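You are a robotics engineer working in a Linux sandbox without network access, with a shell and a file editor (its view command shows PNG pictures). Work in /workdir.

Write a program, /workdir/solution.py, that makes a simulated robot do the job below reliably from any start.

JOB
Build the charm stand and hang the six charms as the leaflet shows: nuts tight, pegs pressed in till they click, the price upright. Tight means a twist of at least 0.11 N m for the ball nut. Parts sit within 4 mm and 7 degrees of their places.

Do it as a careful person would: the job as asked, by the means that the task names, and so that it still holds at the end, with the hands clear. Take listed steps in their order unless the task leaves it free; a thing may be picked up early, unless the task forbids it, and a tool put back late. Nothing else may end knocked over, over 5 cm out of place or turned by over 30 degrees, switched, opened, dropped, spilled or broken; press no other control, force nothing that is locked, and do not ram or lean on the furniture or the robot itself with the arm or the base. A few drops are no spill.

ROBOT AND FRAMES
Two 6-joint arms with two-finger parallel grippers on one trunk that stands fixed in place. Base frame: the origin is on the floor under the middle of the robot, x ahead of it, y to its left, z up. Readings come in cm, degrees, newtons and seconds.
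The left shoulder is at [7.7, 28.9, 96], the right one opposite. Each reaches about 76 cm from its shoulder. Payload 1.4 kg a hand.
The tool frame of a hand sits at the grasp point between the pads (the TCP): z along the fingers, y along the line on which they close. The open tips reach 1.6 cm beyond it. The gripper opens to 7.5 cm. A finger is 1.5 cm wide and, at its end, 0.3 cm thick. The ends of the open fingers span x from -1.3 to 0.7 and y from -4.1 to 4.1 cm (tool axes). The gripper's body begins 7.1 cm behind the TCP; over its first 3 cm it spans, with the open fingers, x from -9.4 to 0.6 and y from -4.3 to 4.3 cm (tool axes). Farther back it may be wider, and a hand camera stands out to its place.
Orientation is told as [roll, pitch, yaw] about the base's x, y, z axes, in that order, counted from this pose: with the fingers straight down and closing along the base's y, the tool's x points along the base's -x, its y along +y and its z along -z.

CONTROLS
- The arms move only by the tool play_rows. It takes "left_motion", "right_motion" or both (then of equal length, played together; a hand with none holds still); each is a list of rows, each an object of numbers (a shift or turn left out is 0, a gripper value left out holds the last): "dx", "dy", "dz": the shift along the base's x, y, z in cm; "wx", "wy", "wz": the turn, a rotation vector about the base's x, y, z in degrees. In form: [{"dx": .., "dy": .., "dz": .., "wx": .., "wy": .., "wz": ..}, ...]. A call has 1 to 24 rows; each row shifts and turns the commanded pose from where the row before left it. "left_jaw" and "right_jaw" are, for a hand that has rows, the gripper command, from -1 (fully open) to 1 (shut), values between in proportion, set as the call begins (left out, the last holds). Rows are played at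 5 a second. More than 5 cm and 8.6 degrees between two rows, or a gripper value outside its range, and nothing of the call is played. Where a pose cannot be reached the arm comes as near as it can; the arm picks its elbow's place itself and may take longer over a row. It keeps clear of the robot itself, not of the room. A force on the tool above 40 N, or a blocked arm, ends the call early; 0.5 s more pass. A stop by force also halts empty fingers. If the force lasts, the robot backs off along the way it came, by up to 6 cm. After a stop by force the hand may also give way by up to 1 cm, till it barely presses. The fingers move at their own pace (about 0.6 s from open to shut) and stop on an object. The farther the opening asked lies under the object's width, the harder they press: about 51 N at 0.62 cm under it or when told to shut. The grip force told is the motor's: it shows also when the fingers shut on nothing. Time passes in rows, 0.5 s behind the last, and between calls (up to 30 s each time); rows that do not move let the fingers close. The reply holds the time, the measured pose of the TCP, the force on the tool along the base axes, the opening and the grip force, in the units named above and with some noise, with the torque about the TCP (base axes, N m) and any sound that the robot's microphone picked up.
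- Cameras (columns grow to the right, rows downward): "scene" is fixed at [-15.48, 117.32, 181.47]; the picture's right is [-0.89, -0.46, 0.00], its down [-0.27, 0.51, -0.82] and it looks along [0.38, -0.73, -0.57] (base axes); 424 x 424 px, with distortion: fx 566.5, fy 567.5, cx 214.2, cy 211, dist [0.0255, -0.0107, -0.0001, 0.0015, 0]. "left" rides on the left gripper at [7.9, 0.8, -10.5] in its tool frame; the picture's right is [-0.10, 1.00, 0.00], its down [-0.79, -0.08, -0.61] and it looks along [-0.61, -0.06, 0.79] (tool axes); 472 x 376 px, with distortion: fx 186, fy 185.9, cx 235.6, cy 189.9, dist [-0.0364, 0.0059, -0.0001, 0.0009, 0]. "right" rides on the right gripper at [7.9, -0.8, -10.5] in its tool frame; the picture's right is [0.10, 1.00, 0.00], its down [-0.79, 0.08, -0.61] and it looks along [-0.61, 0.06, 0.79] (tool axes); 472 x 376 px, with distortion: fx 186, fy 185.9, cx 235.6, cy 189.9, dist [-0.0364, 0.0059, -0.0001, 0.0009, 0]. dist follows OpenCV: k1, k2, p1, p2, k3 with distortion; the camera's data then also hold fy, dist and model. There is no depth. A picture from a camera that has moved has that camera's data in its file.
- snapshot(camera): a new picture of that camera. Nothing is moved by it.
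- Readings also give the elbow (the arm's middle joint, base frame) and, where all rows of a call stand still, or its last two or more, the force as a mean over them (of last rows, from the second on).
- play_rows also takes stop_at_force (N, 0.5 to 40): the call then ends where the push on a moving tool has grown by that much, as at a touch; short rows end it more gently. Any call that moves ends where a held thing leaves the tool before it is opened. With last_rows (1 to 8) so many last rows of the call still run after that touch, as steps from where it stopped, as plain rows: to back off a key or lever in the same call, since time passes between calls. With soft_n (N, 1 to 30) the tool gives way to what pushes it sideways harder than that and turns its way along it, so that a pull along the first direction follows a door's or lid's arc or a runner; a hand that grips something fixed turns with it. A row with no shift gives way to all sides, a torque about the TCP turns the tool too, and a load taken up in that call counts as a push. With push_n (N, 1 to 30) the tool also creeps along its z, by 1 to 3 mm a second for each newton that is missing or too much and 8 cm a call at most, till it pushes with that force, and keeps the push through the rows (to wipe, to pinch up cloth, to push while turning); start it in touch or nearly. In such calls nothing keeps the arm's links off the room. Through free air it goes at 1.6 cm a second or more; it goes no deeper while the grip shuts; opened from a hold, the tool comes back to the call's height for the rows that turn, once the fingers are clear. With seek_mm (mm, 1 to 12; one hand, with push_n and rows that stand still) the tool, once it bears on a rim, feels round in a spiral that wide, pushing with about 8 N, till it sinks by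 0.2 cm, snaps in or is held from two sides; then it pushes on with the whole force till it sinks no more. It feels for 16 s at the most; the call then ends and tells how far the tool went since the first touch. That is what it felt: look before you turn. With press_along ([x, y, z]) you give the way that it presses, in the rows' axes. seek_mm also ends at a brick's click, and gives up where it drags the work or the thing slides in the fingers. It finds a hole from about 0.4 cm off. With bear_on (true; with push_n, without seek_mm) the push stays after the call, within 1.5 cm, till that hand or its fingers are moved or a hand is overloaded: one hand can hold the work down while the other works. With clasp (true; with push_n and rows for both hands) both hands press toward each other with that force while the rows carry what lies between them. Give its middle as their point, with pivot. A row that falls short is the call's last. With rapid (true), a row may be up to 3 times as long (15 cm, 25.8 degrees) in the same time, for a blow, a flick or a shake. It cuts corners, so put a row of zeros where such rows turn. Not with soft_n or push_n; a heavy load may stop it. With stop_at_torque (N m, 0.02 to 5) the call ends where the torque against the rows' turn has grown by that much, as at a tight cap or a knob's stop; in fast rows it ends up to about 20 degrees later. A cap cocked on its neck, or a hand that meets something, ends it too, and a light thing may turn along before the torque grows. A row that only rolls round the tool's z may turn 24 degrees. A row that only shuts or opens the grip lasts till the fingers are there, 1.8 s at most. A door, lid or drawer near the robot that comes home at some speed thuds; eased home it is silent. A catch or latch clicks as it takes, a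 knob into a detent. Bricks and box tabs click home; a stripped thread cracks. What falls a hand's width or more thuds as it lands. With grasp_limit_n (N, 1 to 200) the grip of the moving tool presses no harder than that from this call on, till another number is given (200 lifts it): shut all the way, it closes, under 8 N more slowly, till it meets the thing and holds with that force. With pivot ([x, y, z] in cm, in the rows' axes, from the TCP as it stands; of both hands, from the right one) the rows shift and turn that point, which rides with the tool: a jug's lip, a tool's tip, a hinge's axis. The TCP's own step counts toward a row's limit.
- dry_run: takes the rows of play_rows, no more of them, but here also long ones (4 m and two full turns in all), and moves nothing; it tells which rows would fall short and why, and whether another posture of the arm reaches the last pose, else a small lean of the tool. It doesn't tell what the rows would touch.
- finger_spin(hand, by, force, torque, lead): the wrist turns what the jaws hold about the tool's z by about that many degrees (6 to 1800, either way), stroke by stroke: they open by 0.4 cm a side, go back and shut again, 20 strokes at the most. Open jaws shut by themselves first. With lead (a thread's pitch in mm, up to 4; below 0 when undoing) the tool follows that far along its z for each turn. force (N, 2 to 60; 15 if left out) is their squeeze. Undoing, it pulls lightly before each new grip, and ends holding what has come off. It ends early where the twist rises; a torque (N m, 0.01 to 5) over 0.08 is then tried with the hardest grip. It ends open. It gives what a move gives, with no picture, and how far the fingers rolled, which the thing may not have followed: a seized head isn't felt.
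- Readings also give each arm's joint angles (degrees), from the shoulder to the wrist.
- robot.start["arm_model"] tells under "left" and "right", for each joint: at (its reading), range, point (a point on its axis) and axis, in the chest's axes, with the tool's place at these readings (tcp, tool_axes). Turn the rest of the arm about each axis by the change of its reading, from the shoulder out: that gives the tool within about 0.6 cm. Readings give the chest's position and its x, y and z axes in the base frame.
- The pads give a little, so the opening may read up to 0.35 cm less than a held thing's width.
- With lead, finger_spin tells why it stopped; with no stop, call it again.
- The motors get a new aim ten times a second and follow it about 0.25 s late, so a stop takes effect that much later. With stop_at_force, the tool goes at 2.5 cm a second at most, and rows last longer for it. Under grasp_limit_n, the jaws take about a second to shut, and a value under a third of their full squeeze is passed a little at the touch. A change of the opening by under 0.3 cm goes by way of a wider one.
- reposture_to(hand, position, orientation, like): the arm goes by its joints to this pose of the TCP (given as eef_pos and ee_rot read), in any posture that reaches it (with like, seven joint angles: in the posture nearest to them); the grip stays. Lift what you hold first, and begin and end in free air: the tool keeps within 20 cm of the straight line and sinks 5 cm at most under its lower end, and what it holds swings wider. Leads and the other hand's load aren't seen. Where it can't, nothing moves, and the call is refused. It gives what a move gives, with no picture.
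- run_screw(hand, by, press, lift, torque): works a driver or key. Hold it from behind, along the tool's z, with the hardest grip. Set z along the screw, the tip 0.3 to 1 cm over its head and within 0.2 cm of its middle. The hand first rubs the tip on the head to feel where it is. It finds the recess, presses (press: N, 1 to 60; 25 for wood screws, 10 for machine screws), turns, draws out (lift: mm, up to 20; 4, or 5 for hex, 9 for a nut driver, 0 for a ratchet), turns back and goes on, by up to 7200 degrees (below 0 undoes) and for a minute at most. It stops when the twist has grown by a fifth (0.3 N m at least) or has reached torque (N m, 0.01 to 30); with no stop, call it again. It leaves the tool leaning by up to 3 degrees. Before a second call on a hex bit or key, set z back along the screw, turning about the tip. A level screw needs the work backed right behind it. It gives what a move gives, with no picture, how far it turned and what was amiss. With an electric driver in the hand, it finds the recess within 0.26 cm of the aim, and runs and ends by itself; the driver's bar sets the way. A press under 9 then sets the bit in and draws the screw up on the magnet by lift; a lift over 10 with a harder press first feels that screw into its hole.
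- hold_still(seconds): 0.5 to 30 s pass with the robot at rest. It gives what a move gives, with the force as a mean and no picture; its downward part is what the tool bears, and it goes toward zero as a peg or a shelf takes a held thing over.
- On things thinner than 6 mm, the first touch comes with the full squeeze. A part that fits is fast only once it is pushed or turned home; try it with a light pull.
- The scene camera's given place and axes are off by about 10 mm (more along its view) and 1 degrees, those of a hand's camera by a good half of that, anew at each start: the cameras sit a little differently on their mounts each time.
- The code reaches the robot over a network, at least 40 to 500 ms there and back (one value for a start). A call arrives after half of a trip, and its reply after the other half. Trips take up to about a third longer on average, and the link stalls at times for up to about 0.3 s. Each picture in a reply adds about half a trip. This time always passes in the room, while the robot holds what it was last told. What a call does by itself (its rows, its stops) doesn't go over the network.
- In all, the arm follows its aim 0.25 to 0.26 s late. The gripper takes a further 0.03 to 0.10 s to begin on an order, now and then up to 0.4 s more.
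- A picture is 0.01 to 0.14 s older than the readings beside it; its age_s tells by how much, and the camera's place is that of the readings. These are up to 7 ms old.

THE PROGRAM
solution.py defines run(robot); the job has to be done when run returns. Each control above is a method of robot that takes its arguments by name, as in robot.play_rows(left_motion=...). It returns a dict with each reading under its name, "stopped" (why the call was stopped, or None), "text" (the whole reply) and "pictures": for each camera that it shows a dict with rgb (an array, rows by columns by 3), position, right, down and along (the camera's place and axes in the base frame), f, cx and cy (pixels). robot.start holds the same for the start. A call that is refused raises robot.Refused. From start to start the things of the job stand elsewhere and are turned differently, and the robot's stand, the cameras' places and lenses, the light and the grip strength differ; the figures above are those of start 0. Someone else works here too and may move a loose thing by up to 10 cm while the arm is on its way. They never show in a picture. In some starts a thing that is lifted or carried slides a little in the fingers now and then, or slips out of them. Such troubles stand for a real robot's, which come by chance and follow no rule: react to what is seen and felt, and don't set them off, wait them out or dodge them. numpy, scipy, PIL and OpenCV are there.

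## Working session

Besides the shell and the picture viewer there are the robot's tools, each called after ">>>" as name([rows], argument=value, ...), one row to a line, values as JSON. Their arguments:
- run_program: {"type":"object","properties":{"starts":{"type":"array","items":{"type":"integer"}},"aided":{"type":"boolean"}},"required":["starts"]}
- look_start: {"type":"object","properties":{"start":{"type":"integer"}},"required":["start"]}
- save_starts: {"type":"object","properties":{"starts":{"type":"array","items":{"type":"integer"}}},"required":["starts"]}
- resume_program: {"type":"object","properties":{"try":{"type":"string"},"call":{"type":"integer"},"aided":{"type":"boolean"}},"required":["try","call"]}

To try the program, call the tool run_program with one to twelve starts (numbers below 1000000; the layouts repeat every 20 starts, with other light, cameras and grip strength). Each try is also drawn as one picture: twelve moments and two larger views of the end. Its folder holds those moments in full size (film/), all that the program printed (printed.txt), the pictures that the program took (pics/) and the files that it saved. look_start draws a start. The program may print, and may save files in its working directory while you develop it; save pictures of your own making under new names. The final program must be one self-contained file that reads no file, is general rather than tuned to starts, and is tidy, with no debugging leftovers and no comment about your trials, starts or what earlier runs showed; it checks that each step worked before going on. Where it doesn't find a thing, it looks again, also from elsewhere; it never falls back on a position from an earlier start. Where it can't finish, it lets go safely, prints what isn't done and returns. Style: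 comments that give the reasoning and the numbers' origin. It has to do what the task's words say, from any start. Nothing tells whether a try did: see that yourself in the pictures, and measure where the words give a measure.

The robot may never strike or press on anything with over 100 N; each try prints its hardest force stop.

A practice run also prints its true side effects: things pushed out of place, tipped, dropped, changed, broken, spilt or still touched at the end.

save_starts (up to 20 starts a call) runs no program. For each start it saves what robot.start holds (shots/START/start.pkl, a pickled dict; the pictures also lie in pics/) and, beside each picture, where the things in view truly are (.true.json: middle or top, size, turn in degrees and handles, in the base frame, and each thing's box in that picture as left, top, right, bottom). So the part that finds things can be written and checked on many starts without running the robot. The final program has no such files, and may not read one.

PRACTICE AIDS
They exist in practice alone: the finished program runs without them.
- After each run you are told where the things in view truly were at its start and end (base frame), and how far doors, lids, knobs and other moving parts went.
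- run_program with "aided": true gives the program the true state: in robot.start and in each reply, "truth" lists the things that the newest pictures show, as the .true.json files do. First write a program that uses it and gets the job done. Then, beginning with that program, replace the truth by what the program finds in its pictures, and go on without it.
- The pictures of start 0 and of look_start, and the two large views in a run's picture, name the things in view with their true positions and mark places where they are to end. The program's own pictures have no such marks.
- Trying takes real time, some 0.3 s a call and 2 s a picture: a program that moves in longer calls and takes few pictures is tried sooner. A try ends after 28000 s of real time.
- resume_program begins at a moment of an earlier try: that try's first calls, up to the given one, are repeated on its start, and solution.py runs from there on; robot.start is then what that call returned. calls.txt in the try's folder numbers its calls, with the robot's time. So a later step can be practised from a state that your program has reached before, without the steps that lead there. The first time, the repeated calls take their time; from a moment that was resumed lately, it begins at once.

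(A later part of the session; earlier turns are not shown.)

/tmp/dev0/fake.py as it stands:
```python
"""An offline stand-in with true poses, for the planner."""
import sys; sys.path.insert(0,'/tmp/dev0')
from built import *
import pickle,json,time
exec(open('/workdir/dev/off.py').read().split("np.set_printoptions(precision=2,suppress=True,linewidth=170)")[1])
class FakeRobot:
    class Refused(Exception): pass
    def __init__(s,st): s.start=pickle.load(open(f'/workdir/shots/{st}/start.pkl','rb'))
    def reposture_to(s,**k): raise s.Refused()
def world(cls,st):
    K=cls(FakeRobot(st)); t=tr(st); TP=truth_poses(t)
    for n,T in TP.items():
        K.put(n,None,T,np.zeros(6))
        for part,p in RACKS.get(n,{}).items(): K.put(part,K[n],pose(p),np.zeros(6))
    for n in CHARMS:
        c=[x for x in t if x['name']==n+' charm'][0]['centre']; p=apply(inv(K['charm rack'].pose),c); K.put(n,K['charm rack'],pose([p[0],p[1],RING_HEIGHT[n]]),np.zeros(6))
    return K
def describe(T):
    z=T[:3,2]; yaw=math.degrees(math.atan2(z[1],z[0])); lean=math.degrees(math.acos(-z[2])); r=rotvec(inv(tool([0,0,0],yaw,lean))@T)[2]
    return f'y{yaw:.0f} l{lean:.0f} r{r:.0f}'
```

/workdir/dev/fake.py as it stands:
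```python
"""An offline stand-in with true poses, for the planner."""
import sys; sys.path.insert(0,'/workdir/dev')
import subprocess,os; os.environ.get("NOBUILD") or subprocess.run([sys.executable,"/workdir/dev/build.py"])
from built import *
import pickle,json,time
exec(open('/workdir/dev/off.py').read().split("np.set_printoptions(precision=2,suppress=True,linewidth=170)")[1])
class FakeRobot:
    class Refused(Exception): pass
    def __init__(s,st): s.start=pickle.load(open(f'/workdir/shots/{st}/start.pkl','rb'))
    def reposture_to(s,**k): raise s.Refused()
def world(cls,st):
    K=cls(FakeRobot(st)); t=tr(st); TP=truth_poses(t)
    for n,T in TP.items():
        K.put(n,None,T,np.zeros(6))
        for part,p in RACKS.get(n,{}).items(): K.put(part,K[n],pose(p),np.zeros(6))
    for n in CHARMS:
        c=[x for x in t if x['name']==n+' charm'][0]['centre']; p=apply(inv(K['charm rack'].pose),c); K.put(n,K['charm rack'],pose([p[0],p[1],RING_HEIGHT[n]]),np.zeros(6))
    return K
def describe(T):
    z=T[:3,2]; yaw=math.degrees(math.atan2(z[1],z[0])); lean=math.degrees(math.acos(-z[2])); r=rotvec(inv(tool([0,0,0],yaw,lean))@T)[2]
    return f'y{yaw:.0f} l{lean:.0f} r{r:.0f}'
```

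```bash
cd /workdir; cat src/90_job.py src/45_finding.py; cat dev/devlog.py; cat solution.py
```

```text
# ---------------------------------------------------------------- the job

TRIES = 5
ASKEW = (0, 6, -6, 12, -12, 22, -22)  # how far from square a ring may go on


def stand_stretch(T):
    """With the plinth at T: by how much it is too far off for the hands.

    Each has to reach the farthest peg, and the right wrist has to be squarely 12 cm before the leftmost ring."""
    needs = [(hand, (POST_X + PEG_END - 1.5, -SIDE[hand] * peg_y(0), 0), 71) for hand in HANDS]
    needs.append(("right", (POST_X - 0.9 - HANG - 12.2, peg_y(0), 0), 58))
    return max(norm((apply(T, point) - arm_base(hand))[:2]) - most for hand, point, most in needs)


def rack_stretch(T):
    """The same for the kit rack: a wrist has to be 14 cm to one side of the header."""
    wrists = apply(T, [(RACKS["kit rack"]["header"][0], y, 0) for y in (14, -14)])
    return min(norm((wrist - arm_base(hand))[:2]) for wrist in wrists for hand in HANDS) - 52


class Job(Pegs):
    """The leaflet's steps."""

    def hang(self, name, seat):
        """Threads the ring over the peg's head, which leaves 4 mm all round, and lowers it on the shaft."""
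        # If no grip does for both ends, the ring may also go on a little askew.
        hand = self.holder(name)
        starts = [] if hand else self.starts(name)
        options = []
        for turn in ASKEW:
            askew = seat._replace(local=seat.local @ pose(R=rot(turn * Z)))
            ends = self.end_holds(name, askew, slack=1.2, **dict(grips=[self.grip_on(name)], hands=[hand]) if hand else {})
            options.append((bool(ends if hand else cheapest(starts, ends)), any(end.hand == "right" for end in ends), askew))
            if options[-1][0]:
                break
        seat = max(options, key=lambda option: option[:2])[2]
        log("  askew", heading(seat.local))  #D
        hold = self.fetch(name, seat, slack=1.2)
        hand = hold.hand
        self.hover(name, seat)
        for height in (0.7, -1.3):
            self.settle(hand, self.tool_for(name, seat, height), 0.15)
            self.review(name, seat)
            log("  ring", self.offsets(name, seat).ravel())  #D
        self.settle(hand, self.tool_for(name, seat, -seat.depth), 0.2)
        self.review(name, seat)
        offset = (inv(self.goal(seat)) @ self[name].pose)[:3, 3]
        log("  ring", offset)  #D
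        if abs(offset[0]) > 0.8 or norm(offset[1:]) > 0.7:
            raise Failed("the ring isn't round the peg")
        seat = seat._replace(local=shifted(seat.local, seat.settles * Z))
        self.settle(hand, shifted(self.goal(seat), 0.1 * Z) @ inv(self[name].local), 0.15, 2)
        self.let_go(name, seat, hold, slack=1.2)

    def crown(self, name, seat):
        """The lower finger is under the header, so that is let go with its dowels half in."""
        hold = self.fetch(name, seat, lift=1.0, slack=0.4)
        hand = hold.hand
        self.hover(name, seat)
        aside = self.enter(name, seat, self.peck)
        self.move(hand, self.tool_for(name, seat, -0.95, aside), pace=0.4, free=False)
        self.let_go(name, seat, hold, slack=0.9, short=0.2)

    def better_places(self, base, stretch, far, turn, others):
        """Poses, the best first, to which a thing can slide and be easier to reach: so far off and so much turned at most."""
        here, middle = base.pose, apply(base.pose, base.shape.solids[0][1])
        least = others.room([(base.shape, here)], 1.3) - 0.1
        steps = np.linspace(-far, far, 2 * math.ceil(far) + 1)
        moves = [(dx, dy, angle) for dx, dy in itertools.product(steps, steps) if math.hypot(dx, dy) <= far
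                 for angle in range(-turn, turn + 1, 3)]
        places = [shifted(turned(here, angle * Z, middle), dx * X + dy * Y) for dx, dy, angle in moves]
        costs = np.maximum([stretch(T) for T in places], -3) + 0.2 * np.linalg.norm(moves * np.array([1, 1, 0.3]), axis=1)
        for i in np.argsort(costs)[:(costs < stretch(here) - 0.5).sum()]:
            if all(others.room([(base.shape, between(here, places[i], share))], 2) > least for share in (1, 0.7, 0.4, 0.2)):
                yield places[i]

    def draw_near(self, name, handles, stretch, far, turn):
        """Slides a thing that is too far off to where the hands reach it, by one of the parts that stand in it."""
        base = self[name]
        if stretch(base.pose) < 0:
            return
        others = Obstacles(self.fixed[4:] + [(t.shape, t.pose) for t in self.things.values() if not t.under(base)])
        goals = itertools.islice(self.better_places(base, stretch, far, turn, others), 5)
        holds = [(handle, hold) for handle in handles if self[handle].parent is base
                 for hold in self.holds(handle, self[handle].pose, 0 * Z) if hold.grip.pose[2, 3] < 7]
        for goal, (handle, hold) in itertools.product(goals if holds else (), holds):
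            local = self.homes.get(handle, self[handle].local)
            q = self.aim_at(hold.hand, goal @ local @ hold.turn @ hold.grip.pose)
            if leeway(q) > 8 and others.room(self.arm(hold.hand, q, hold.grip.width + GAP)) > 0.3:
                break
        else:
            return
        log_from = base.pose  #D
        hand = hold.hand
        self.park(OTHER[hand])
        self.grab(handle, hold, 200)
        grip = inv(self[handle].pose) @ self.tools[hand].pose
        # The handle's play lets the thing trail by some degrees, which the second pull makes up for.
        for _ in range(2):
            self.move(hand, goal @ local @ grip, pace=0.8, free=False)
            T = self.tools[hand].pose @ inv(grip) @ inv(local)
            self.put(name, None, flat(*T[:2, 3], heading(T)), 0.3 * ON_TABLE)
            A = carry(local)[:, 5:] * 4
            self.cov[base.rows, base.rows] += A @ A.T
            self.glance()
            grip = inv(base.pose @ local) @ self.tools[hand].pose
        self.leave(hand, hold.approach)
        self.jostle(base, 0.3)
        self.glance()
        log("DRAWN", name, log_from[:2, 3], heading(log_from), goal[:2, 3], heading(goal), base.pose[:2, 3], heading(base.pose), truth(name))  #D

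    def recover(self):
        """Gets both hands clear after a step has gone wrong, and looks round."""
        for hand in HANDS:
            self.ease(hand)
            for thing in self.load(hand):
                if self.width[hand] < self.held[hand] - 0.4:
                    self.forget(thing.name)
            if not self.load(hand) and self.width[hand] > 0.3:
                self.jaws(hand, max(self.opening[hand], self.width[hand] + GAP * (self.opening[hand] == 0)), grasp_limit_n=200)
        self.busy.clear()
        for hand in list(self.exits):
            with contextlib.suppress(Failed):
                self.withdraw(hand, self.exits.pop(hand))
        self.rest()
        for thing in self.things.values():
            if thing.parent is None:
                self.jostle(thing, 0.3)
        for hand in HANDS:
            self.look(hand, wary=True)
        for hand in HANDS * 2:
            with contextlib.suppress(Failed):
                self.park(hand)
        for hand in HANDS:
            self.look(hand, wary=True)

    def attempt(self, step, *args):
        """Does a step, if need be several times and in other ways. A part that is in place isn't fitted again."""
        seat = args[-1] if isinstance(args[-1], Seat) else None
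        for tries in range(TRIES):
            self.whim = 0.7 * tries
            try:
                for name in list(self.lost):
                    self.find(name, seat)
                return None if seat and args[0] in self.homes else step(*args)
            except Failed as why:
                log("FAILED", step.__name__, args[:1], why, ">".join(f.name for f in traceback.extract_tb(why.__traceback__)[1:]))  #D
                self.recover()
                if tries == TRIES - 1:
                    raise

    def steps(self):
        """Each step's name, method and arguments, in the leaflet's order."""
        stand_nearer = None, self.draw_near, "plinth", POSTS, stand_stretch, 12, 12
        yield "left post", self.install, "post 0", post_seat(1)
        yield stand_nearer
        yield "right post", self.install, "post 1", post_seat(-1)
        yield "rail", self.bridge, "rail", rail_seat(*POSTS)
        nuts = sorted(("nut 0", "nut 1"), key=lambda name: -self[name].pose[1, 3])
        for name, side in zip(nuts, HANDS):
            yield side + " nut on", self.start_nut, name, nut_seat(SIDE[side])
            yield side + " nut tight", self.tighten, name
        # A rack counts as out of place from 5 cm or 30 degrees.
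        yield None, self.draw_near, "kit rack", ["price"], rack_stretch, 3.5, 21
        yield "price", self.slot_in, "price", price_seat()
        for i in range(6):
            yield stand_nearer
            yield f"peg {i + 1}", self.press_peg, i + 1
        for i, name in enumerate(CHARMS):
            yield name, self.hang, name, charm_seat(i)
        yield "header", self.crown, "header", header_seat()

    def finish(self):
        """Leaves both hands empty and clear, and returns the parts that are then seen not to be in place."""
        for hand in HANDS:
            with contextlib.suppress(Failed):
                if self.load(hand):
                    self.lay_down(hand)
        for hand in HANDS * 2:
            with contextlib.suppress(Failed):
                self.park(hand)
        self.glance()
        return [name for name in self.homes if self[name].seen > 15 and self[name].agreement < 0.15]


def run(robot):
    job = Job(robot)
    try:
        job.survey()
    except Failed as why:
        print(f"Nothing is done: {why}.")
        return
    steps = list(job.steps())
    try:
        while steps:
            job.attempt(*steps[0][1:])
            del steps[0]
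    except Failed as why:
        print(f"Not done ({why}):", ", ".join(what for what, *_ in steps if what))
    astray = job.finish()
    if astray:
        print("Not in place at the end:", ", ".join(astray))
    elif not steps:
        print("The stand is built and the charms are hung.")
# ---------------------------------------------------------------- finding things

LOOSE = ("plinth", "kit rack", "peg rack", "rail", "charm rack", "nut 0", "nut 1")
IN_RACK = np.array([0.03, 0.03, 0.02, 0.4, 0.4, 0.7])


def table_grid(step, x=(14, 80), y=(-72, 48)):
    return np.stack(np.meshgrid(np.arange(*x, step), np.arange(*y, step), [TABLE]), -1).reshape(-1, 3)


class Kit(Scene):
    """The scene, with ways to find the kit in it and to keep up with it."""

    def __init__(self, mounts):
        super().__init__(mounts)
        self.slot_colours = np.zeros((6, 6))

    def clearance(self, points, but=(), things=None):
        """About how far points are from the nearest known thing."""
        least = np.full(len(points), np.inf)
        for thing in things or self.things.values():
            if not any(thing.under(other) for other in but):
                local = apply(inv(thing.pose), points)
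                for planes, *_ in thing.shape.solids:
                    least = np.minimum(least, (local @ planes[:, :3].T + planes[:, 3]).max(1))
        return least

    def colour_at(self, pic, points, material):
        return pic.lookup(apply(inv(self.eyes[pic.hand].pose), points)[None], material)[0]

    def charm_colours(self, pic, rack):
        """How much of each charm's colour shows over each slot of the rack at that pose."""
        spots = np.array([[(x - 0.2, y + dy, z) for dy in (-0.8, -0.4, 0, 0.4, 0.8) for z in (2.2, 2.6, 3.0)]
                          for x, y in CHARM_SLOTS]).reshape(-1, 3)
        return np.array([self.colour_at(pic, apply(rack, spots), M[name]).reshape(6, -1).mean(1) for name in CHARMS])

    def sort_charms(self, pic):
        rack = self["charm rack"]
        self.slot_colours += self.charm_colours(pic, rack.pose)
        for name, slot in zip(CHARMS, linear_sum_assignment(-self.slot_colours)[1]):
            place = pose([*CHARM_SLOTS[slot], RING_HEIGHT[name]])
            if name not in self.things or gap(self[name].local, place)[0] > 2:
                self.put(name, rack, place, IN_RACK * [4, 3, 2, 3, 5, 3])

    def darkness(self, pic, thing, T):
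        """How much darker the thing's openings are than the wood round them, were it at T."""
        S = thing.shape.sharp[thing.shape.sharp[:, 14] > 0]
        Q = apply(inv(self.eyes[pic.hand].pose) @ T, np.stack([S[:, :3] - 0.3 * S[:, 9:12], S[:, :3] + 0.5 * S[:, 9:12]]))
        uv = pic.project(Q)
        light = sample(pic.tint, uv)[..., 2]
        return float((np.clip(light[1] - light[0], -0.4, 0.4) * pic.within(Q, uv).all(0) * S[:, 12]).sum())

    def discover(self, pic, name):
        """Looks all over the table for a thing that isn't known yet."""
        nut = name.startswith("nut")
        thing = Frame(name, self.shapes["nut" if nut else name])
        held = [Frame(part, self.shapes[part.split()[0]], thing, pose(p)) for part, p in RACKS.get(name, {}).items()]
        places = table_grid(0.6 if nut else 1.0)
        material = int(thing.shape.sharp[0, 13])
        coloured = np.max([self.colour_at(pic, places + [dx, 0, 1.5], material) for dx in (0, 3 * (name in RACKS))], 0)
        places = places[coloured > 0.25]
        places = places[self.clearance(places + Z) > 1.0]
        if not len(places):
            return False
        # The kit faces the robot, more or less; only the plinth is alike enough to lie either way round.
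        T, rating = self.search(pic, [thing] + held, places, [0] if nut else np.arange(-75, 76, 6))
        log("   search", name, round(rating, 2), T is not None and T[:2, 3])  #D
        if rating < (0.6 if nut else 0.4):
            return False
        if name == "kit rack":
            board = apply(T, [(7.5, y, z) for y in np.arange(-5, 6) for z in (3.2, 6.2)])
            if self.colour_at(pic, board, M["teal"]).mean() < 0.4:
                return False
        if name == "rail":
            # The table's edge has the same colour, but no table in front of it.
            side = np.sign(apply(inv(T), self.eyes[pic.hand].pose[:3, 3])[0])
            if self.colour_at(pic, apply(T, [(2.2 * side, y, 0) for y in range(-14, 15)]), M["white"]).mean() < 0.4:
                return False
        if name == "charm rack" and (self.charm_colours(pic, T).max(1) > 0.1).sum() < 3:
            return False
        thing = self.put(name, None, flat(*T[:2, 3], heading(T)), ON_TABLE * [3, 3, 0, 0, 0, 0 if nut else 2])
        for part in held:
            self.put(part.name, thing, part.local, IN_RACK * ([6, 1, 1, 0, 1, 1] if name == "peg rack" else 1))
        return True


import os; os.environ['OPENBLAS_NUM_THREADS']='1'
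import numpy as np
np.set_printoptions(precision=2,suppress=True,linewidth=200)
class L: f=None; clock=0.0; calls=0; truth=None; quiet=False
def log(*a):
    if L.quiet: return
    a=[round(x,2) if isinstance(x,(float,np.floating)) else x for x in a]
    if L.f: print(f'[{L.calls}|{L.clock:.0f}]',*a,file=L.f,flush=True)
    else: print(*a)
import cv2,pickle,time
L.n=0
def show(K,pic,sc=2):
    if L.quiet: return
    L.n+=1
    log('LOOK',L.n,pic.hand,' '.join(f'{t.name.replace(" ","")}:{t.agreement:.2f}/{t.seen}' for t in K.things.values() if t.seen>5 and (t.agreement<0.6 or t.under(K.tools['left']) or t.under(K.tools['right']))))
    if not L.f: return
    im=cv2.resize((pic.rgb[:,:,::-1]*255).astype(np.uint8),None,fx=sc,fy=sc,interpolation=cv2.INTER_CUBIC)
    th=list(K.things.values())+K.fingers['left']+K.fingers['right']; m=K.marks(pic,th)
    if len(m):
        uv,n,*_=K.linearise(pic,th,m); o,w,v=pic.match(m,uv,n,np.ones(len(m)))
        for u,k,ww,vv in zip(uv,m[:,11],w,v): cv2.circle(im,tuple(np.int32((u+.5)*sc*16-8)),9,(0,255,0) if ww>.2 else (0,0,255) if vv and k==0 else (255,128,0),-1,cv2.LINE_AA,4)
    os.makedirs('o',exist_ok=True); cv2.imwrite(f'o/{L.n}.jpg',im[::-1,::-1],[cv2.IMWRITE_JPEG_QUALITY,88])
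class Spy:
    """Counts and logs the robot's calls."""
    def __init__(s,robot): s.r=robot; s.start=robot.start; s.Refused=robot.Refused; s.last=robot.start; L.truth=robot.start.get('truth')
    def __getattr__(s,name):
        def call(**k):
            try: r=getattr(s.r,name)(**k)
            except s.Refused as e: log('REFUSED',name,str(e)[:200]); raise
            L.calls+=1; L.clock=r.get('clock',L.clock); L.truth=r.get('truth') or L.truth
            if 'clock' in r: s.last=r
            extra=[l for l in r['text'].split('\n') if l and not l.startswith(('clock','left_','right_','chest','stops so far')) and 'joints allow' not in l]
            if extra and name!='snapshot': log('  !!',name,' | '.join(extra)[:400])
            return r
        return call
import copy,traceback,sys
def shapes_of(K): return {**K.shapes,'F0':K.fingers['left'][0].shape,'F1':K.fingers['left'][1].shape,'F2':K.fingers['right'][0].shape,'F3':K.fingers['right'][1].shape,'palm':K.tools['left'].shape,'fore':K.forearm,'wrist':K.wrist}
def light(p):
    p=copy.copy(p); p.maps={}; p.tint=p.rgb=None; return p
def write(K,extra,f):
    ids={id(v):k for k,v in shapes_of(K).items()}; C=copy.copy(K); C.robot=None; C.known_grips={}; C.pictures={h:light(p) for h,p in K.pictures.items()}
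    class P(pickle.Pickler):
        def persistent_id(s,o): return ids.get(id(o))
    P(open(f,'wb')).dump((C,extra))
def restore(f,fresh):
    S=shapes_of(fresh)
    class U(pickle.Unpickler):
        def persistent_load(s,k): return S[k]
    K,extra=U(open(f,'rb')).load(); K.__class__=type(fresh)
    for k,v in fresh.__dict__.items(): K.__dict__.setdefault(k,v)
    K.shapes=fresh.shapes
    if K.motors is fresh.motors: K.motors=dict(K.q)
    return K,extra
class Still:
    class Refused(Exception): pass
    def __init__(s,st=0): s.start=pickle.load(open(f'/workdir/shots/{st}/start.pkl','rb'))
    def reposture_to(s,**k): raise s.Refused()
def dump(K,pic):
    if L.f:
        os.makedirs('o',exist_ok=True); p=copy.copy(pic); p.maps={}; p.tint=None; p.rgb=(pic.rgb*255+.5).astype(np.uint8); write(K,(p,L.truth),f'o/{L.n+1}.pkl')
def save(K,tag): write(K,(L.calls,L.n),f'ck_{tag}.pkl'); log('CHECKPOINT',tag,'call',L.calls)
def begin(robot,cls,ck=None):
    L.f=open('log.txt','w'); L.t=open('trace.txt','w')
    if not ck: return cls(Spy(robot))
    K,(L.calls,L.n)=restore('/workdir/runs/'+ck+'.pkl',cls(Still())); K.robot=Spy(robot); return K
def trace(K,hand,aim,n):
    if L.f:
        import built; A=built.chain(hand,aim)[0]; B=built.chain(hand,K.q[hand])[0]
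        print(f'[{L.calls}|{L.clock:.0f}]',hand,n,'aim',A[:3,3],'miss',B[:3,3]-A[:3,3],'dq',K.q[hand]-aim,'q',K.q[hand].round(),'w',K.width[hand],file=L.t,flush=True)
def truth(name): return [(*t['centre'],t['yaw'],t['tilt']) for t in L.truth or [] if name in t['name']]
def guarded(f):
    def run(robot):
        try: f(robot)
        except Exception: log('CRASH',traceback.format_exc()[-900:])
    return run
def soft(f,*a,**k):
    import built
    try: return f(*a,**k)
    except built.Failed as e: log('failed:',str(e)[:100])
def tell(K,tag,*names):
    K.robot.snapshot(camera='scene'); log(tag,*[truth(n) for n in names])

def job(robot,cls,ck=None,first=None,last=None,skip=(),ahead=None,limit=1e9):
    """Runs the steps with checkpoints; goes on after a failed step where it can."""
    import built
    t0=time.time(); K=begin(robot,cls,ck)
    if not ck: K.survey(); save(K,'survey')
    if ahead: ahead(K)
    on=first is None; gave=0
    for what,step,*args in K.steps():
        what=what or 'draw'; on=on or what==first
        if not on or what.startswith(tuple(skip)): continue
        t=time.time(); log('STEP',what)
        try: K.attempt(step,*args); log('DONE',what,round(time.time()-t),'s cpu',round(time.process_time())); save(K,what.replace(' ','_'))
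        except (built.Failed,KeyError) as e:
            log('GAVE UP',what,repr(e)); gave+=1
            if gave>2 or what in ('left post','right post','rail'): break
            for h in ('left','right'):
                if K.load(h): soft(K.lay_down,h)
            K.lost.clear()
        if what==last or time.time()-t0>limit: break
    log('ASTRAY',K.finish()); K.robot.snapshot(camera='scene')
    for t in L.truth or []: log('END',t['name'],t['centre'],t['yaw'],t['tilt'])
    return K
import sys; sys.path.insert(0,'/workdir/dev')
from built import *
@guarded
def run(robot):
    st=int(os.getcwd().split('start')[-1])
    job(robot,Job,skip=() if st%20 in (0,3,11,16) else ('left nut','right nut'),limit=4000)
```

```bash
cd /workdir; for r in 035_start20 036_start20 037_* 038_*; do :; done; for d in runs/03[4-8]_*; do n=$(grep -c "PECK peg" $d/log.txt 2>/dev/null); [ "$n" != "0" ] && echo $d $(grep "PECK peg" $d/log.txt | awk '{printf "%s:%s%s ", $4,$5,($6=="[" ? "T":"")}' | cut -c1-200); done; cat dev/lg.py dev/zp.py dev/t4.py
```

```text
runs/038_start61 5:0 5:1 5:2 5:3 5:4 5:5T 0:0T 2:0 2:1 2:2 2:3 2:4 2:5 2:6 2:7 2:8 2:0 2:1 2:2 2:3 2:4 2:5 2:6 2:7 2:8 2:0 2:1 2:2 2:3 2:4 2:5 2:6 2:7 2:8 2:0 2:1 2:2 2:3 2:4 2:5 2:6 2:7 2:8 2:0 2:1 2:2 2:3 2:4 2:5 2:
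runs/038_start62 0:0T 1:0 1:1T 4:0T 3:0T 5:0 5:1T 2:0T
runs/038_start66 3:0 3:1 3:2 3:3 3:4 3:5 3:6 3:7 3:8 3:0 3:1 3:2 3:3 3:4 3:5 3:6 3:7 3:8 3:0 3:1 3:2 3:3 3:4 3:5 3:6 3:7 3:8 3:0 3:1 3:2 3:3 3:4 3:5 3:6 3:7 3:8 3:0 3:1 3:2 3:3 3:4 3:5 3:6 3:7 3:8
runs/038_start76 4:0T 5:0 5:1 5:2 5:3 5:4 5:5 5:6 5:7 5:8 5:0 5:1 5:2 5:3 5:4 5:5 5:6 5:0 5:1 5:2 5:3 5:4 5:5 5:6 5:7 5:8 5:0 5:1 5:2 5:3 5:4 5:5 5:6 5:7 5:8 5:0 5:1 5:2 5:3 5:4 5:5 5:6 5:7 5:8
"""lg.py run from to [regex-to-drop] : log lines between two call numbers"""
import sys,re
run,a,b=sys.argv[1],int(sys.argv[2]),int(sys.argv[3]); drop=sys.argv[4] if len(sys.argv)>4 else r'  line |strayed|lined'
for l in open(f'/workdir/runs/{run}/log.txt'):
    m=re.match(r'\[(\d+)\|\d+\] *(.*)',l)
    if m and a<=int(m[1])<=b and not re.search(drop,l): print(m[1],re.sub(r'  +',' ',m[2])[:int(sys.argv[5]) if len(sys.argv)>5 else 150])
"""zp.py run name point(x,y,z) halfwidth n... : raw zoom round a thing's point, with the model beside it"""
from t4 import *
run,name,pt,hw=sys.argv[1],sys.argv[2],np.array(eval(sys.argv[3]),float),int(sys.argv[4]); ims=[]; S=int(os.environ.get('S',330))
for n in sys.argv[5:]:
    r=run
    if '/' in n: r,n=n.split('/')
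    K,p,t=load(r,n,Job); K.follow(p); h=p.hand
    c=apply(inv(K.eyes[h].pose),apply(K[name].pose,pt)); u=p.project(c[None])[0] if hasattr(p,'project') else None
    u=np.ravel(u)[:2]; sc=S/(2*hw); M=np.array([[-sc,0,S/2+sc*u[0]],[0,-sc,S/2+sc*u[1]]])
    im=cv2.warpAffine((np.clip(p.rgb[:,:,::-1]*1.3,0,1)**.8*255).astype(np.uint8),M,(S,S),flags=cv2.INTER_CUBIC); im2=im.copy()
    th=list(K.things.values()); m=K.marks(p,th); uv=K.linearise(p,th,m)[0]
    for q in uv@M[:,:2].T+M[:,2]: cv2.circle(im2,tuple(np.int32(q).tolist()),1,(0,255,0),-1)
    cv2.putText(im,n+h[0],(4,16),0,.55,(0,255,255),2); ims+=[im,im2] if not os.environ.get('ONE') else [im2]
sheet(ims,int(os.environ.get('C',4)),'/workdir/v/a.png')
from fake import *
L.quiet=True
def load(run,n,cls=Fitting):
    K,(pic,tr_)=restore(f'/workdir/runs/{run}/o/{n}.pkl',cls(Still()))
    rgb=pic.rgb; p=Picture({'rgb':rgb,'f':pic.f[0],'fy':pic.f[1],'cx':pic.centre[0],'cy':pic.centre[1],'dist':pic.dist},pic.hand); K.balance(p)
    return K,p,tr_
if __name__=='__main__':
    run=sys.argv[1]; ns=list(map(int,sys.argv[2:]))
    K0,p0,_=load(run,ns[0]); h=p0.hand
    for n in ns:
        K,p,t=load(run,n)
        A=copy.deepcopy(K0); A.read(h,K.q[h],K.width[h]); A.cov*=0.0; A.cov+=1e-8*np.eye(len(A.cov))
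        A.surprise=lambda th:np.zeros((6,6))
        A.doubt(A.joints[h],[.5,.5,.5,2,2,2])
        for th in A.things.values():
            if th.under(A.tools[h]): A.doubt(th,[.2,.2,.2,2,2,2])
        o=A.joints[h].offset.copy(); A.fit(p,list(A.things.values())); A.fit(p,list(A.things.values()))
        print(n,'doff',A.joints[h].offset-o,'cmd-read',K.command[h]-K.q[h],'q',K.q[h].round(),'agree',round(A['plinth'].agreement,2),[x['centre'] for x in t if 'plinth' in x['name']])
```

```bash
cd /workdir; sed -n 1,300p src/40_vision.py
```

```text
# ---------------------------------------------------------------- pictures


def sample(image, uv):
    count = uv.size // 2
    grid = np.zeros((count // 512 + 1, 512, 2), np.float32)  # remap takes no long rows
    grid.reshape(-1, 2)[:count] = uv.reshape(-1, 2)
    values = cv2.remap(image, grid, None, cv2.INTER_LINEAR, borderMode=cv2.BORDER_REPLICATE)
    return values.reshape(-1, *image.shape[2:])[:count].reshape(uv.shape[:-1] + image.shape[2:])


def likeness(tint, colour):
    """From 0 to 1: how well tints (two log ratios and lightness) fit rows of the palette."""
    u, v, along, across, darkest, lightest = np.moveaxis(colour, -1, 0)
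    size = np.hypot(u, v)
    a = ((tint[..., 0] * u + tint[..., 1] * v) / size - size) / along
    b = (tint[..., 0] * v - tint[..., 1] * u) / (size * across)
    c = np.maximum(np.maximum(darkest - tint[..., 2], tint[..., 2] - lightest), 0) / 0.12
    a *= a
    return np.exp(-0.5 * (a * a + b * b + c * c))


class Picture:
    """A hand camera's picture with its lens."""

    def __init__(self, data, hand):
        self.hand = hand
        self.rgb = np.asarray(data["rgb"], np.float32) / 255
        self.size = np.array(self.rgb.shape[1::-1])
        self.f = np.array([data["f"], data.get("fy", data["f"])])
        self.centre = np.array([data["cx"], data["cy"]])
        self.dist = np.array(data.get("dist", np.zeros(5)), float)
        log = np.log(cv2.GaussianBlur(self.rgb, (0, 0), 0.8) + 0.02)
        self.tint = np.dstack([log[..., 0] - log[..., 1], log[..., 1] - log[..., 2], log[..., 1]])
        self.maps = {}

    def project(self, Q):
        depth = np.maximum(Q[..., 2], 0.1)
        x, y = Q[..., 0] / depth, Q[..., 1] / depth
        r = np.minimum(x * x + y * y, 4)
        k1, k2, p1, p2 = self.dist[:4]
        k = 1 + r * (k1 + k2 * r)
        uv = np.stack([x * k + 2 * p1 * x * y + p2 * (r + 2 * x * x), y * k + p1 * (r + 2 * y * y) + 2 * p2 * x * y], -1)
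        return uv * self.f + self.centre

    def within(self, Q, uv, margin=4):
        return (Q[..., 2] > 2) & (uv > margin).all(-1) & (uv < self.size - 1 - margin).all(-1)

    def map(self, material):
        if material not in self.maps:
            self.maps[material] = likeness(self.tint, PALETTE[material]).astype(np.float32)
        return self.maps[material]

    def lookup(self, Q, material):
        """The likeness to a material at points in the camera's frame; 0 outside the picture."""
        uv = self.project(Q)
        return sample(self.map(material), uv) * self.within(Q, uv, 0)

    def rate(self, probes, poses):
        """For each pose in the camera's frame: the material inside an outline, less that outside it."""
        points = np.einsum("kij,nj->kni", poses[:, :3, :3], probes[:, :6].reshape(-1, 3)) + poses[:, None, :3, 3]
        points = points.reshape(len(poses), -1, 2, 3).astype(np.float32)
        total = np.zeros(len(poses))
        for material in np.unique(probes[:, 6]).astype(int):
            found = self.lookup(points[:, probes[:, 6] == material], material)
            total += (found[..., 0] * (1 - found[..., 1])).sum(1)
        return total / len(probes)

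    def steps(self, marks, uv, normal, reach):
        """Looks across each edge, reach pixels either way, for the step of colour that it should make.

        Returns each pixel's exact offset and score, and whether the edge can be seen where it should be."""
        t = np.arange(-reach - 2, reach + 3.0)
        path = uv[:, None] + t[:, None] * normal[:, None]
        side = 0.8 * normal[:, None, ::-1] * [1, -1]
        rgb = (sample(self.rgb, path) + sample(self.rgb, path + side) + sample(self.rgb, path - side)) / 3
        tint = sample(self.tint, path)
        material, kind = marks[:, 10].astype(int), marks[:, 11, None]
        like = likeness(tint, PALETTE[material][:, None])
        inside, outside = like[:, :-4], like[:, 4:]
        step = rgb[:, 2:] - rgb[:, :-2]
        size = np.linalg.norm(step, axis=2)
        before, at, after = size[:, :-2], size[:, 1:-1], size[:, 2:]
        peak = (at > before) & (at >= after)
        offset = t[2:-2] + np.where(peak, (before - after) / np.minimum(2 * (before - 2 * at + after), -1e-6), 0)
        pale = (material >= M["white"])[:, None]  # as pale as the room, so anything may lie beyond
        fitting = np.select([kind == HOLE, kind == CREASE, pale],
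                            [(0.2 + 0.8 * outside) * (step[:, 1:-1].sum(2) > 0), 0.5 * inside * outside, 0.1 + 0.9 * inside],
                            (0.05 + 0.95 * inside) * (1 - 0.9 * outside))
        middle = [reach, reach + 4]
        dark = likeness(tint[:, middle], PALETTE[M["black"]]).min(1) > 0.5
        blends = pale[:, 0] & (like[:, middle].min(1) > 0.4) & (at[:, reach] < 0.03)
        return offset, peak * fitting * at ** 2 / (at ** 2 + 0.05 ** 2), ~dark & ~blends

    def match(self, marks, uv, normal, spread):
        """Each edge's likeliest offset within about spread pixels, its weight, and whether it can be seen."""
        offset, score, visible = self.steps(marks, uv, normal, int(2.5 * spread.max()) + 1)
        score = score * np.exp(-0.5 * (offset / spread[:, None]) ** 2)
        best = np.arange(len(score)), score.argmax(1)
        return offset[best], score[best] ** 2 / (score.sum(1) + 0.05), visible


# ---------------------------------------------------------------- the estimate
# The readings are off by degrees, but mostly through a constant offset in each joint and in
# each arm's foot. One Kalman filter holds those, the cameras' seats and the pose of each thing, and is
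# corrected by the things' edges in every picture. So a held part and its hole are always
# placed by the same measure.

SLACK = np.array([0.08, 0.08, 0.08, 0.16, 0.16, 0.16])  # what constant offsets leave unexplained at the tool
ON_TABLE = np.array([1.0, 1.0, 0, 0, 0, 2.5])            # the ways in which a thing slides, per cm
IN_FINGERS = np.array([0.15, 0.02, 0.15, 0.4, 2.0, 0.4])  # and how a part settles in a grip, in the tool's axes
# Pegs slide in the grooves of their rack, and the rail sways on the loose posts.
SHIFTY = {("peg", "peg rack"): [0.6, 0, 0, 0, 0, 0], ("rail", "plinth"): [0.4, 0.25, 0.1, 0.1, 1.5, 0.8]}
# The spreads and the foot's mean pose come from a calibration of the arms by their cameras.
JOINT_OFFSETS = np.array([0.5, 0.6, 0.7, 3.0, 1.4, 3.0])
FOOT, FOOT_SPREAD = np.array([-0.35, 0, -0.05, 0, -0.85, 0]), np.array([0.3, 0.3, 0.3, 0.2, 0.5, 0])


def twist(d):
    return pose(d[:3], rot(d[3:]))


def twists(d):
    poses = np.tile(np.eye(4), (len(d), 1, 1))
    poses[:, :3, :3] = Rotation.from_rotvec(d[:, 3:], degrees=True).as_matrix()
    poses[:, :3, 3] = d[:, :3]
    return poses


def carry(T):
    """Turns a small shift and turn of a frame into those of the frame in which T is its pose."""
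    R, (x, y, z) = T[:3, :3], np.radians(T[:3, 3])
    A = np.zeros((6, 6))
    A[:3, :3] = A[3:, 3:] = R
    A[:3, 3:] = np.array([[0, -z, y], [z, 0, -x], [-y, x, 0]]) @ R
    return A


class Frame:
    """A thing, hand or camera, with its pose in its parent's frame."""

    def __init__(self, name, shape=None, parent=None, local=None):
        self.name, self.shape, self.parent = name, shape, parent
        self.local = np.eye(4) if local is None else local
        self.rows = None       # its six places in the filter
        # For edges across x and across y: how many of their points the last picture could show,
        # and how many of those were where they should be.
        self.tally = np.zeros((2, 2), int)

    @property
    def seen(self):
        return self.tally[0].sum()

    @property
    def agreement(self):
        return self.tally[1].sum() / max(self.seen, 1)

    @property
    def pose(self):
        return self.local if self.parent is None else self.parent.pose @ self.local

    def under(self, other):
        return self is other or (self.parent is not None and self.parent.under(other))

    def response(self, n):
        """How it moves, in its own axes, with each of the filter's n numbers."""
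        J = np.zeros((6, n)) if self.parent is None else carry(inv(self.local)) @ self.parent.response(n)
        if self.rows is not None:
            J[:, self.rows] += np.eye(6)
        return J

    def nudge(self, d):
        self.local = self.local @ twist(d)


def sag(q):
    """How far the arm's weight bends each joint beyond its reading, by the same calibration."""
    _, shoulder, elbow, wrist, side, _ = np.radians(q).T
    fore, lean = np.sin(shoulder + elbow - math.radians(BEND)), math.pi - shoulder - elbow - wrist
    return np.stack([0 * fore, 0.26 * np.sin(shoulder) + 0.68 * fore, -0.46 * fore, 0.59 * np.sin(lean),
                     0.47 * np.cos(lean) * np.cos(side), 0 * fore]).T


class Joints(Frame):
    """The end of an arm on its foot: its joint readings plus their offsets."""

    def __init__(self, hand, foot):
        super().__init__(hand + " joints", None, foot)
        self.hand, self.q, self.offset = hand, np.zeros(6), np.zeros(6)

    def angles(self, q):
        return q + self.offset + sag(q + self.offset)

    def links(self, q):
        """Like chain, but where the arm truly is at the readings q."""
        T, points, axes = chain(self.hand, self.angles(q))
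        F = self.parent.local @ pose(-arm_base(self.hand))
        return F @ T, apply(F, points), axes @ F[:3, :3].T

    def readings(self, T):
        q = posture(self.hand, pose(arm_base(self.hand)) @ inv(self.parent.local) @ T)
        return q - sag(q) - self.offset

    def read(self, q):
        self.q = q
        self.local = shifted(chain(self.hand, self.angles(q))[0], -arm_base(self.hand))

    def response(self, n):
        J = carry(inv(self.local)) @ self.parent.response(n)
        J[:, self.rows] = np.kron(np.eye(2), self.local[:3, :3].T) @ jacobian(self.hand, self.angles(self.q))
        return J

    def nudge(self, d):
        self.offset = self.offset + d
        self.read(self.q)


class Scene:
    """All that is known about where things are."""

    def __init__(self, mounts):
        self.shapes = kit_shapes()
        self.frames, self.things, self.lost = [], {}, {}
        self.cov = np.zeros((0, 0))
        self.white = {}
        self.random = np.random.default_rng(0)
        self.joints, self.tools, self.eyes, self.fingers = {}, {}, {}, {}
        palm = palm_shape()
        for hand in HANDS:
            foot = self.track(Frame(hand + " foot", None, None, pose(arm_base(hand)) @ twist(FOOT)), FOOT_SPREAD)
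            self.joints[hand] = self.track(Joints(hand, foot), JOINT_OFFSETS)
            # The foot's x makes up for the offsets in a middle pose, so that only the tool's direction is far off there.
            A = np.eye(len(self.cov))
            A[foot.rows.start, self.joints[hand].rows] = -jacobian(hand, posture(hand, tool((30, 20 * SIDE[hand], 95))))[0]
            self.cov = A @ self.cov @ A.T
            self.tools[hand] = self.track(Frame(hand, palm, self.joints[hand]), SLACK)
            self.eyes[hand] = self.track(Frame(hand + " camera", None, self.tools[hand], mounts[hand]),
                                         [0.5, 0.5, 0.8, 0.6, 0.6, 0.6])
            self.fingers[hand] = [Frame(hand + " finger", finger_shape(s), self.tools[hand]) for s in (1, -1)]

    def __getitem__(self, name):
        return self.things[name]

    def track(self, frame, spread):
        frame.rows = slice(len(self.cov), len(self.cov) + 6)
        self.cov = np.pad(self.cov, (0, 6))
        self.frames.append(frame)
        self.doubt(frame, spread)
        return frame

    def doubt(self, frame, spread):
        self.cov[frame.rows, frame.rows] += np.diag(np.square(spread))

    def put(self, name, parent, local, spread):
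        """Enters a thing, or gives it a new parent and pose."""
        if name not in self.things:
            shape = self.shapes.get(name) or self.shapes[name.split()[0]]
            self.things[name] = self.lost.pop(name, None) or self.track(Frame(name, shape), np.zeros(6))
        thing = self.things[name]
        thing.parent, thing.local = parent, local.copy()
        self.cov[thing.rows] = self.cov[:, thing.rows] = 0
        self.doubt(thing, spread)
        return thing

    def forget(self, name):
        for thing in self.family(self[name]):
            self.lost[thing.name] = self.things.pop(thing.name)

    def state(self):
        return self.cov.copy(), [dict(vars(frame)) for frame in self.frames]

    def restore(self, state):
        self.cov = state[0].copy()
        for frame, fields in zip(self.frames, state[1]):
            vars(frame).update(fields)

    def fade(self, frame, home, keep):
        """Keeps only that share of how a frame differs from its home pose."""
        frame.local = between(home, frame.local, keep)
        self.cov[frame.rows] *= keep
        self.cov[:, frame.rows] *= keep

    def read(self, hand, q, width):
        """Takes new readings. The unexplained part of the error fades as the arm moves on."""
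        joints, tool_frame = self.joints[hand], self.tools[hand]
        moved = norm(q - joints.q)
        keep = math.exp(-moved / 60 - 0.05 * min(moved, 1))
        joints.read(q)
        self.fade(tool_frame, np.eye(4), keep)
        self.doubt(tool_frame, SLACK * math.sqrt(1 - keep ** 2))
        self.doubt(joints, np.full(6, 0.002 * math.sqrt(moved)))
        for s, finger in zip((1, -1), self.fingers[hand]):
            finger.local = pose(s * width / 2 * Y)

    def relative(self, frame, other):
        """How frame moves against other, in other's axes, with each of the filter's numbers."""
        n = len(self.cov)
        return carry(inv(other.pose) @ frame.pose) @ frame.response(n) - other.response(n)

    def uncertainty(self, frame, other, point=(0, 0, 0)):
```

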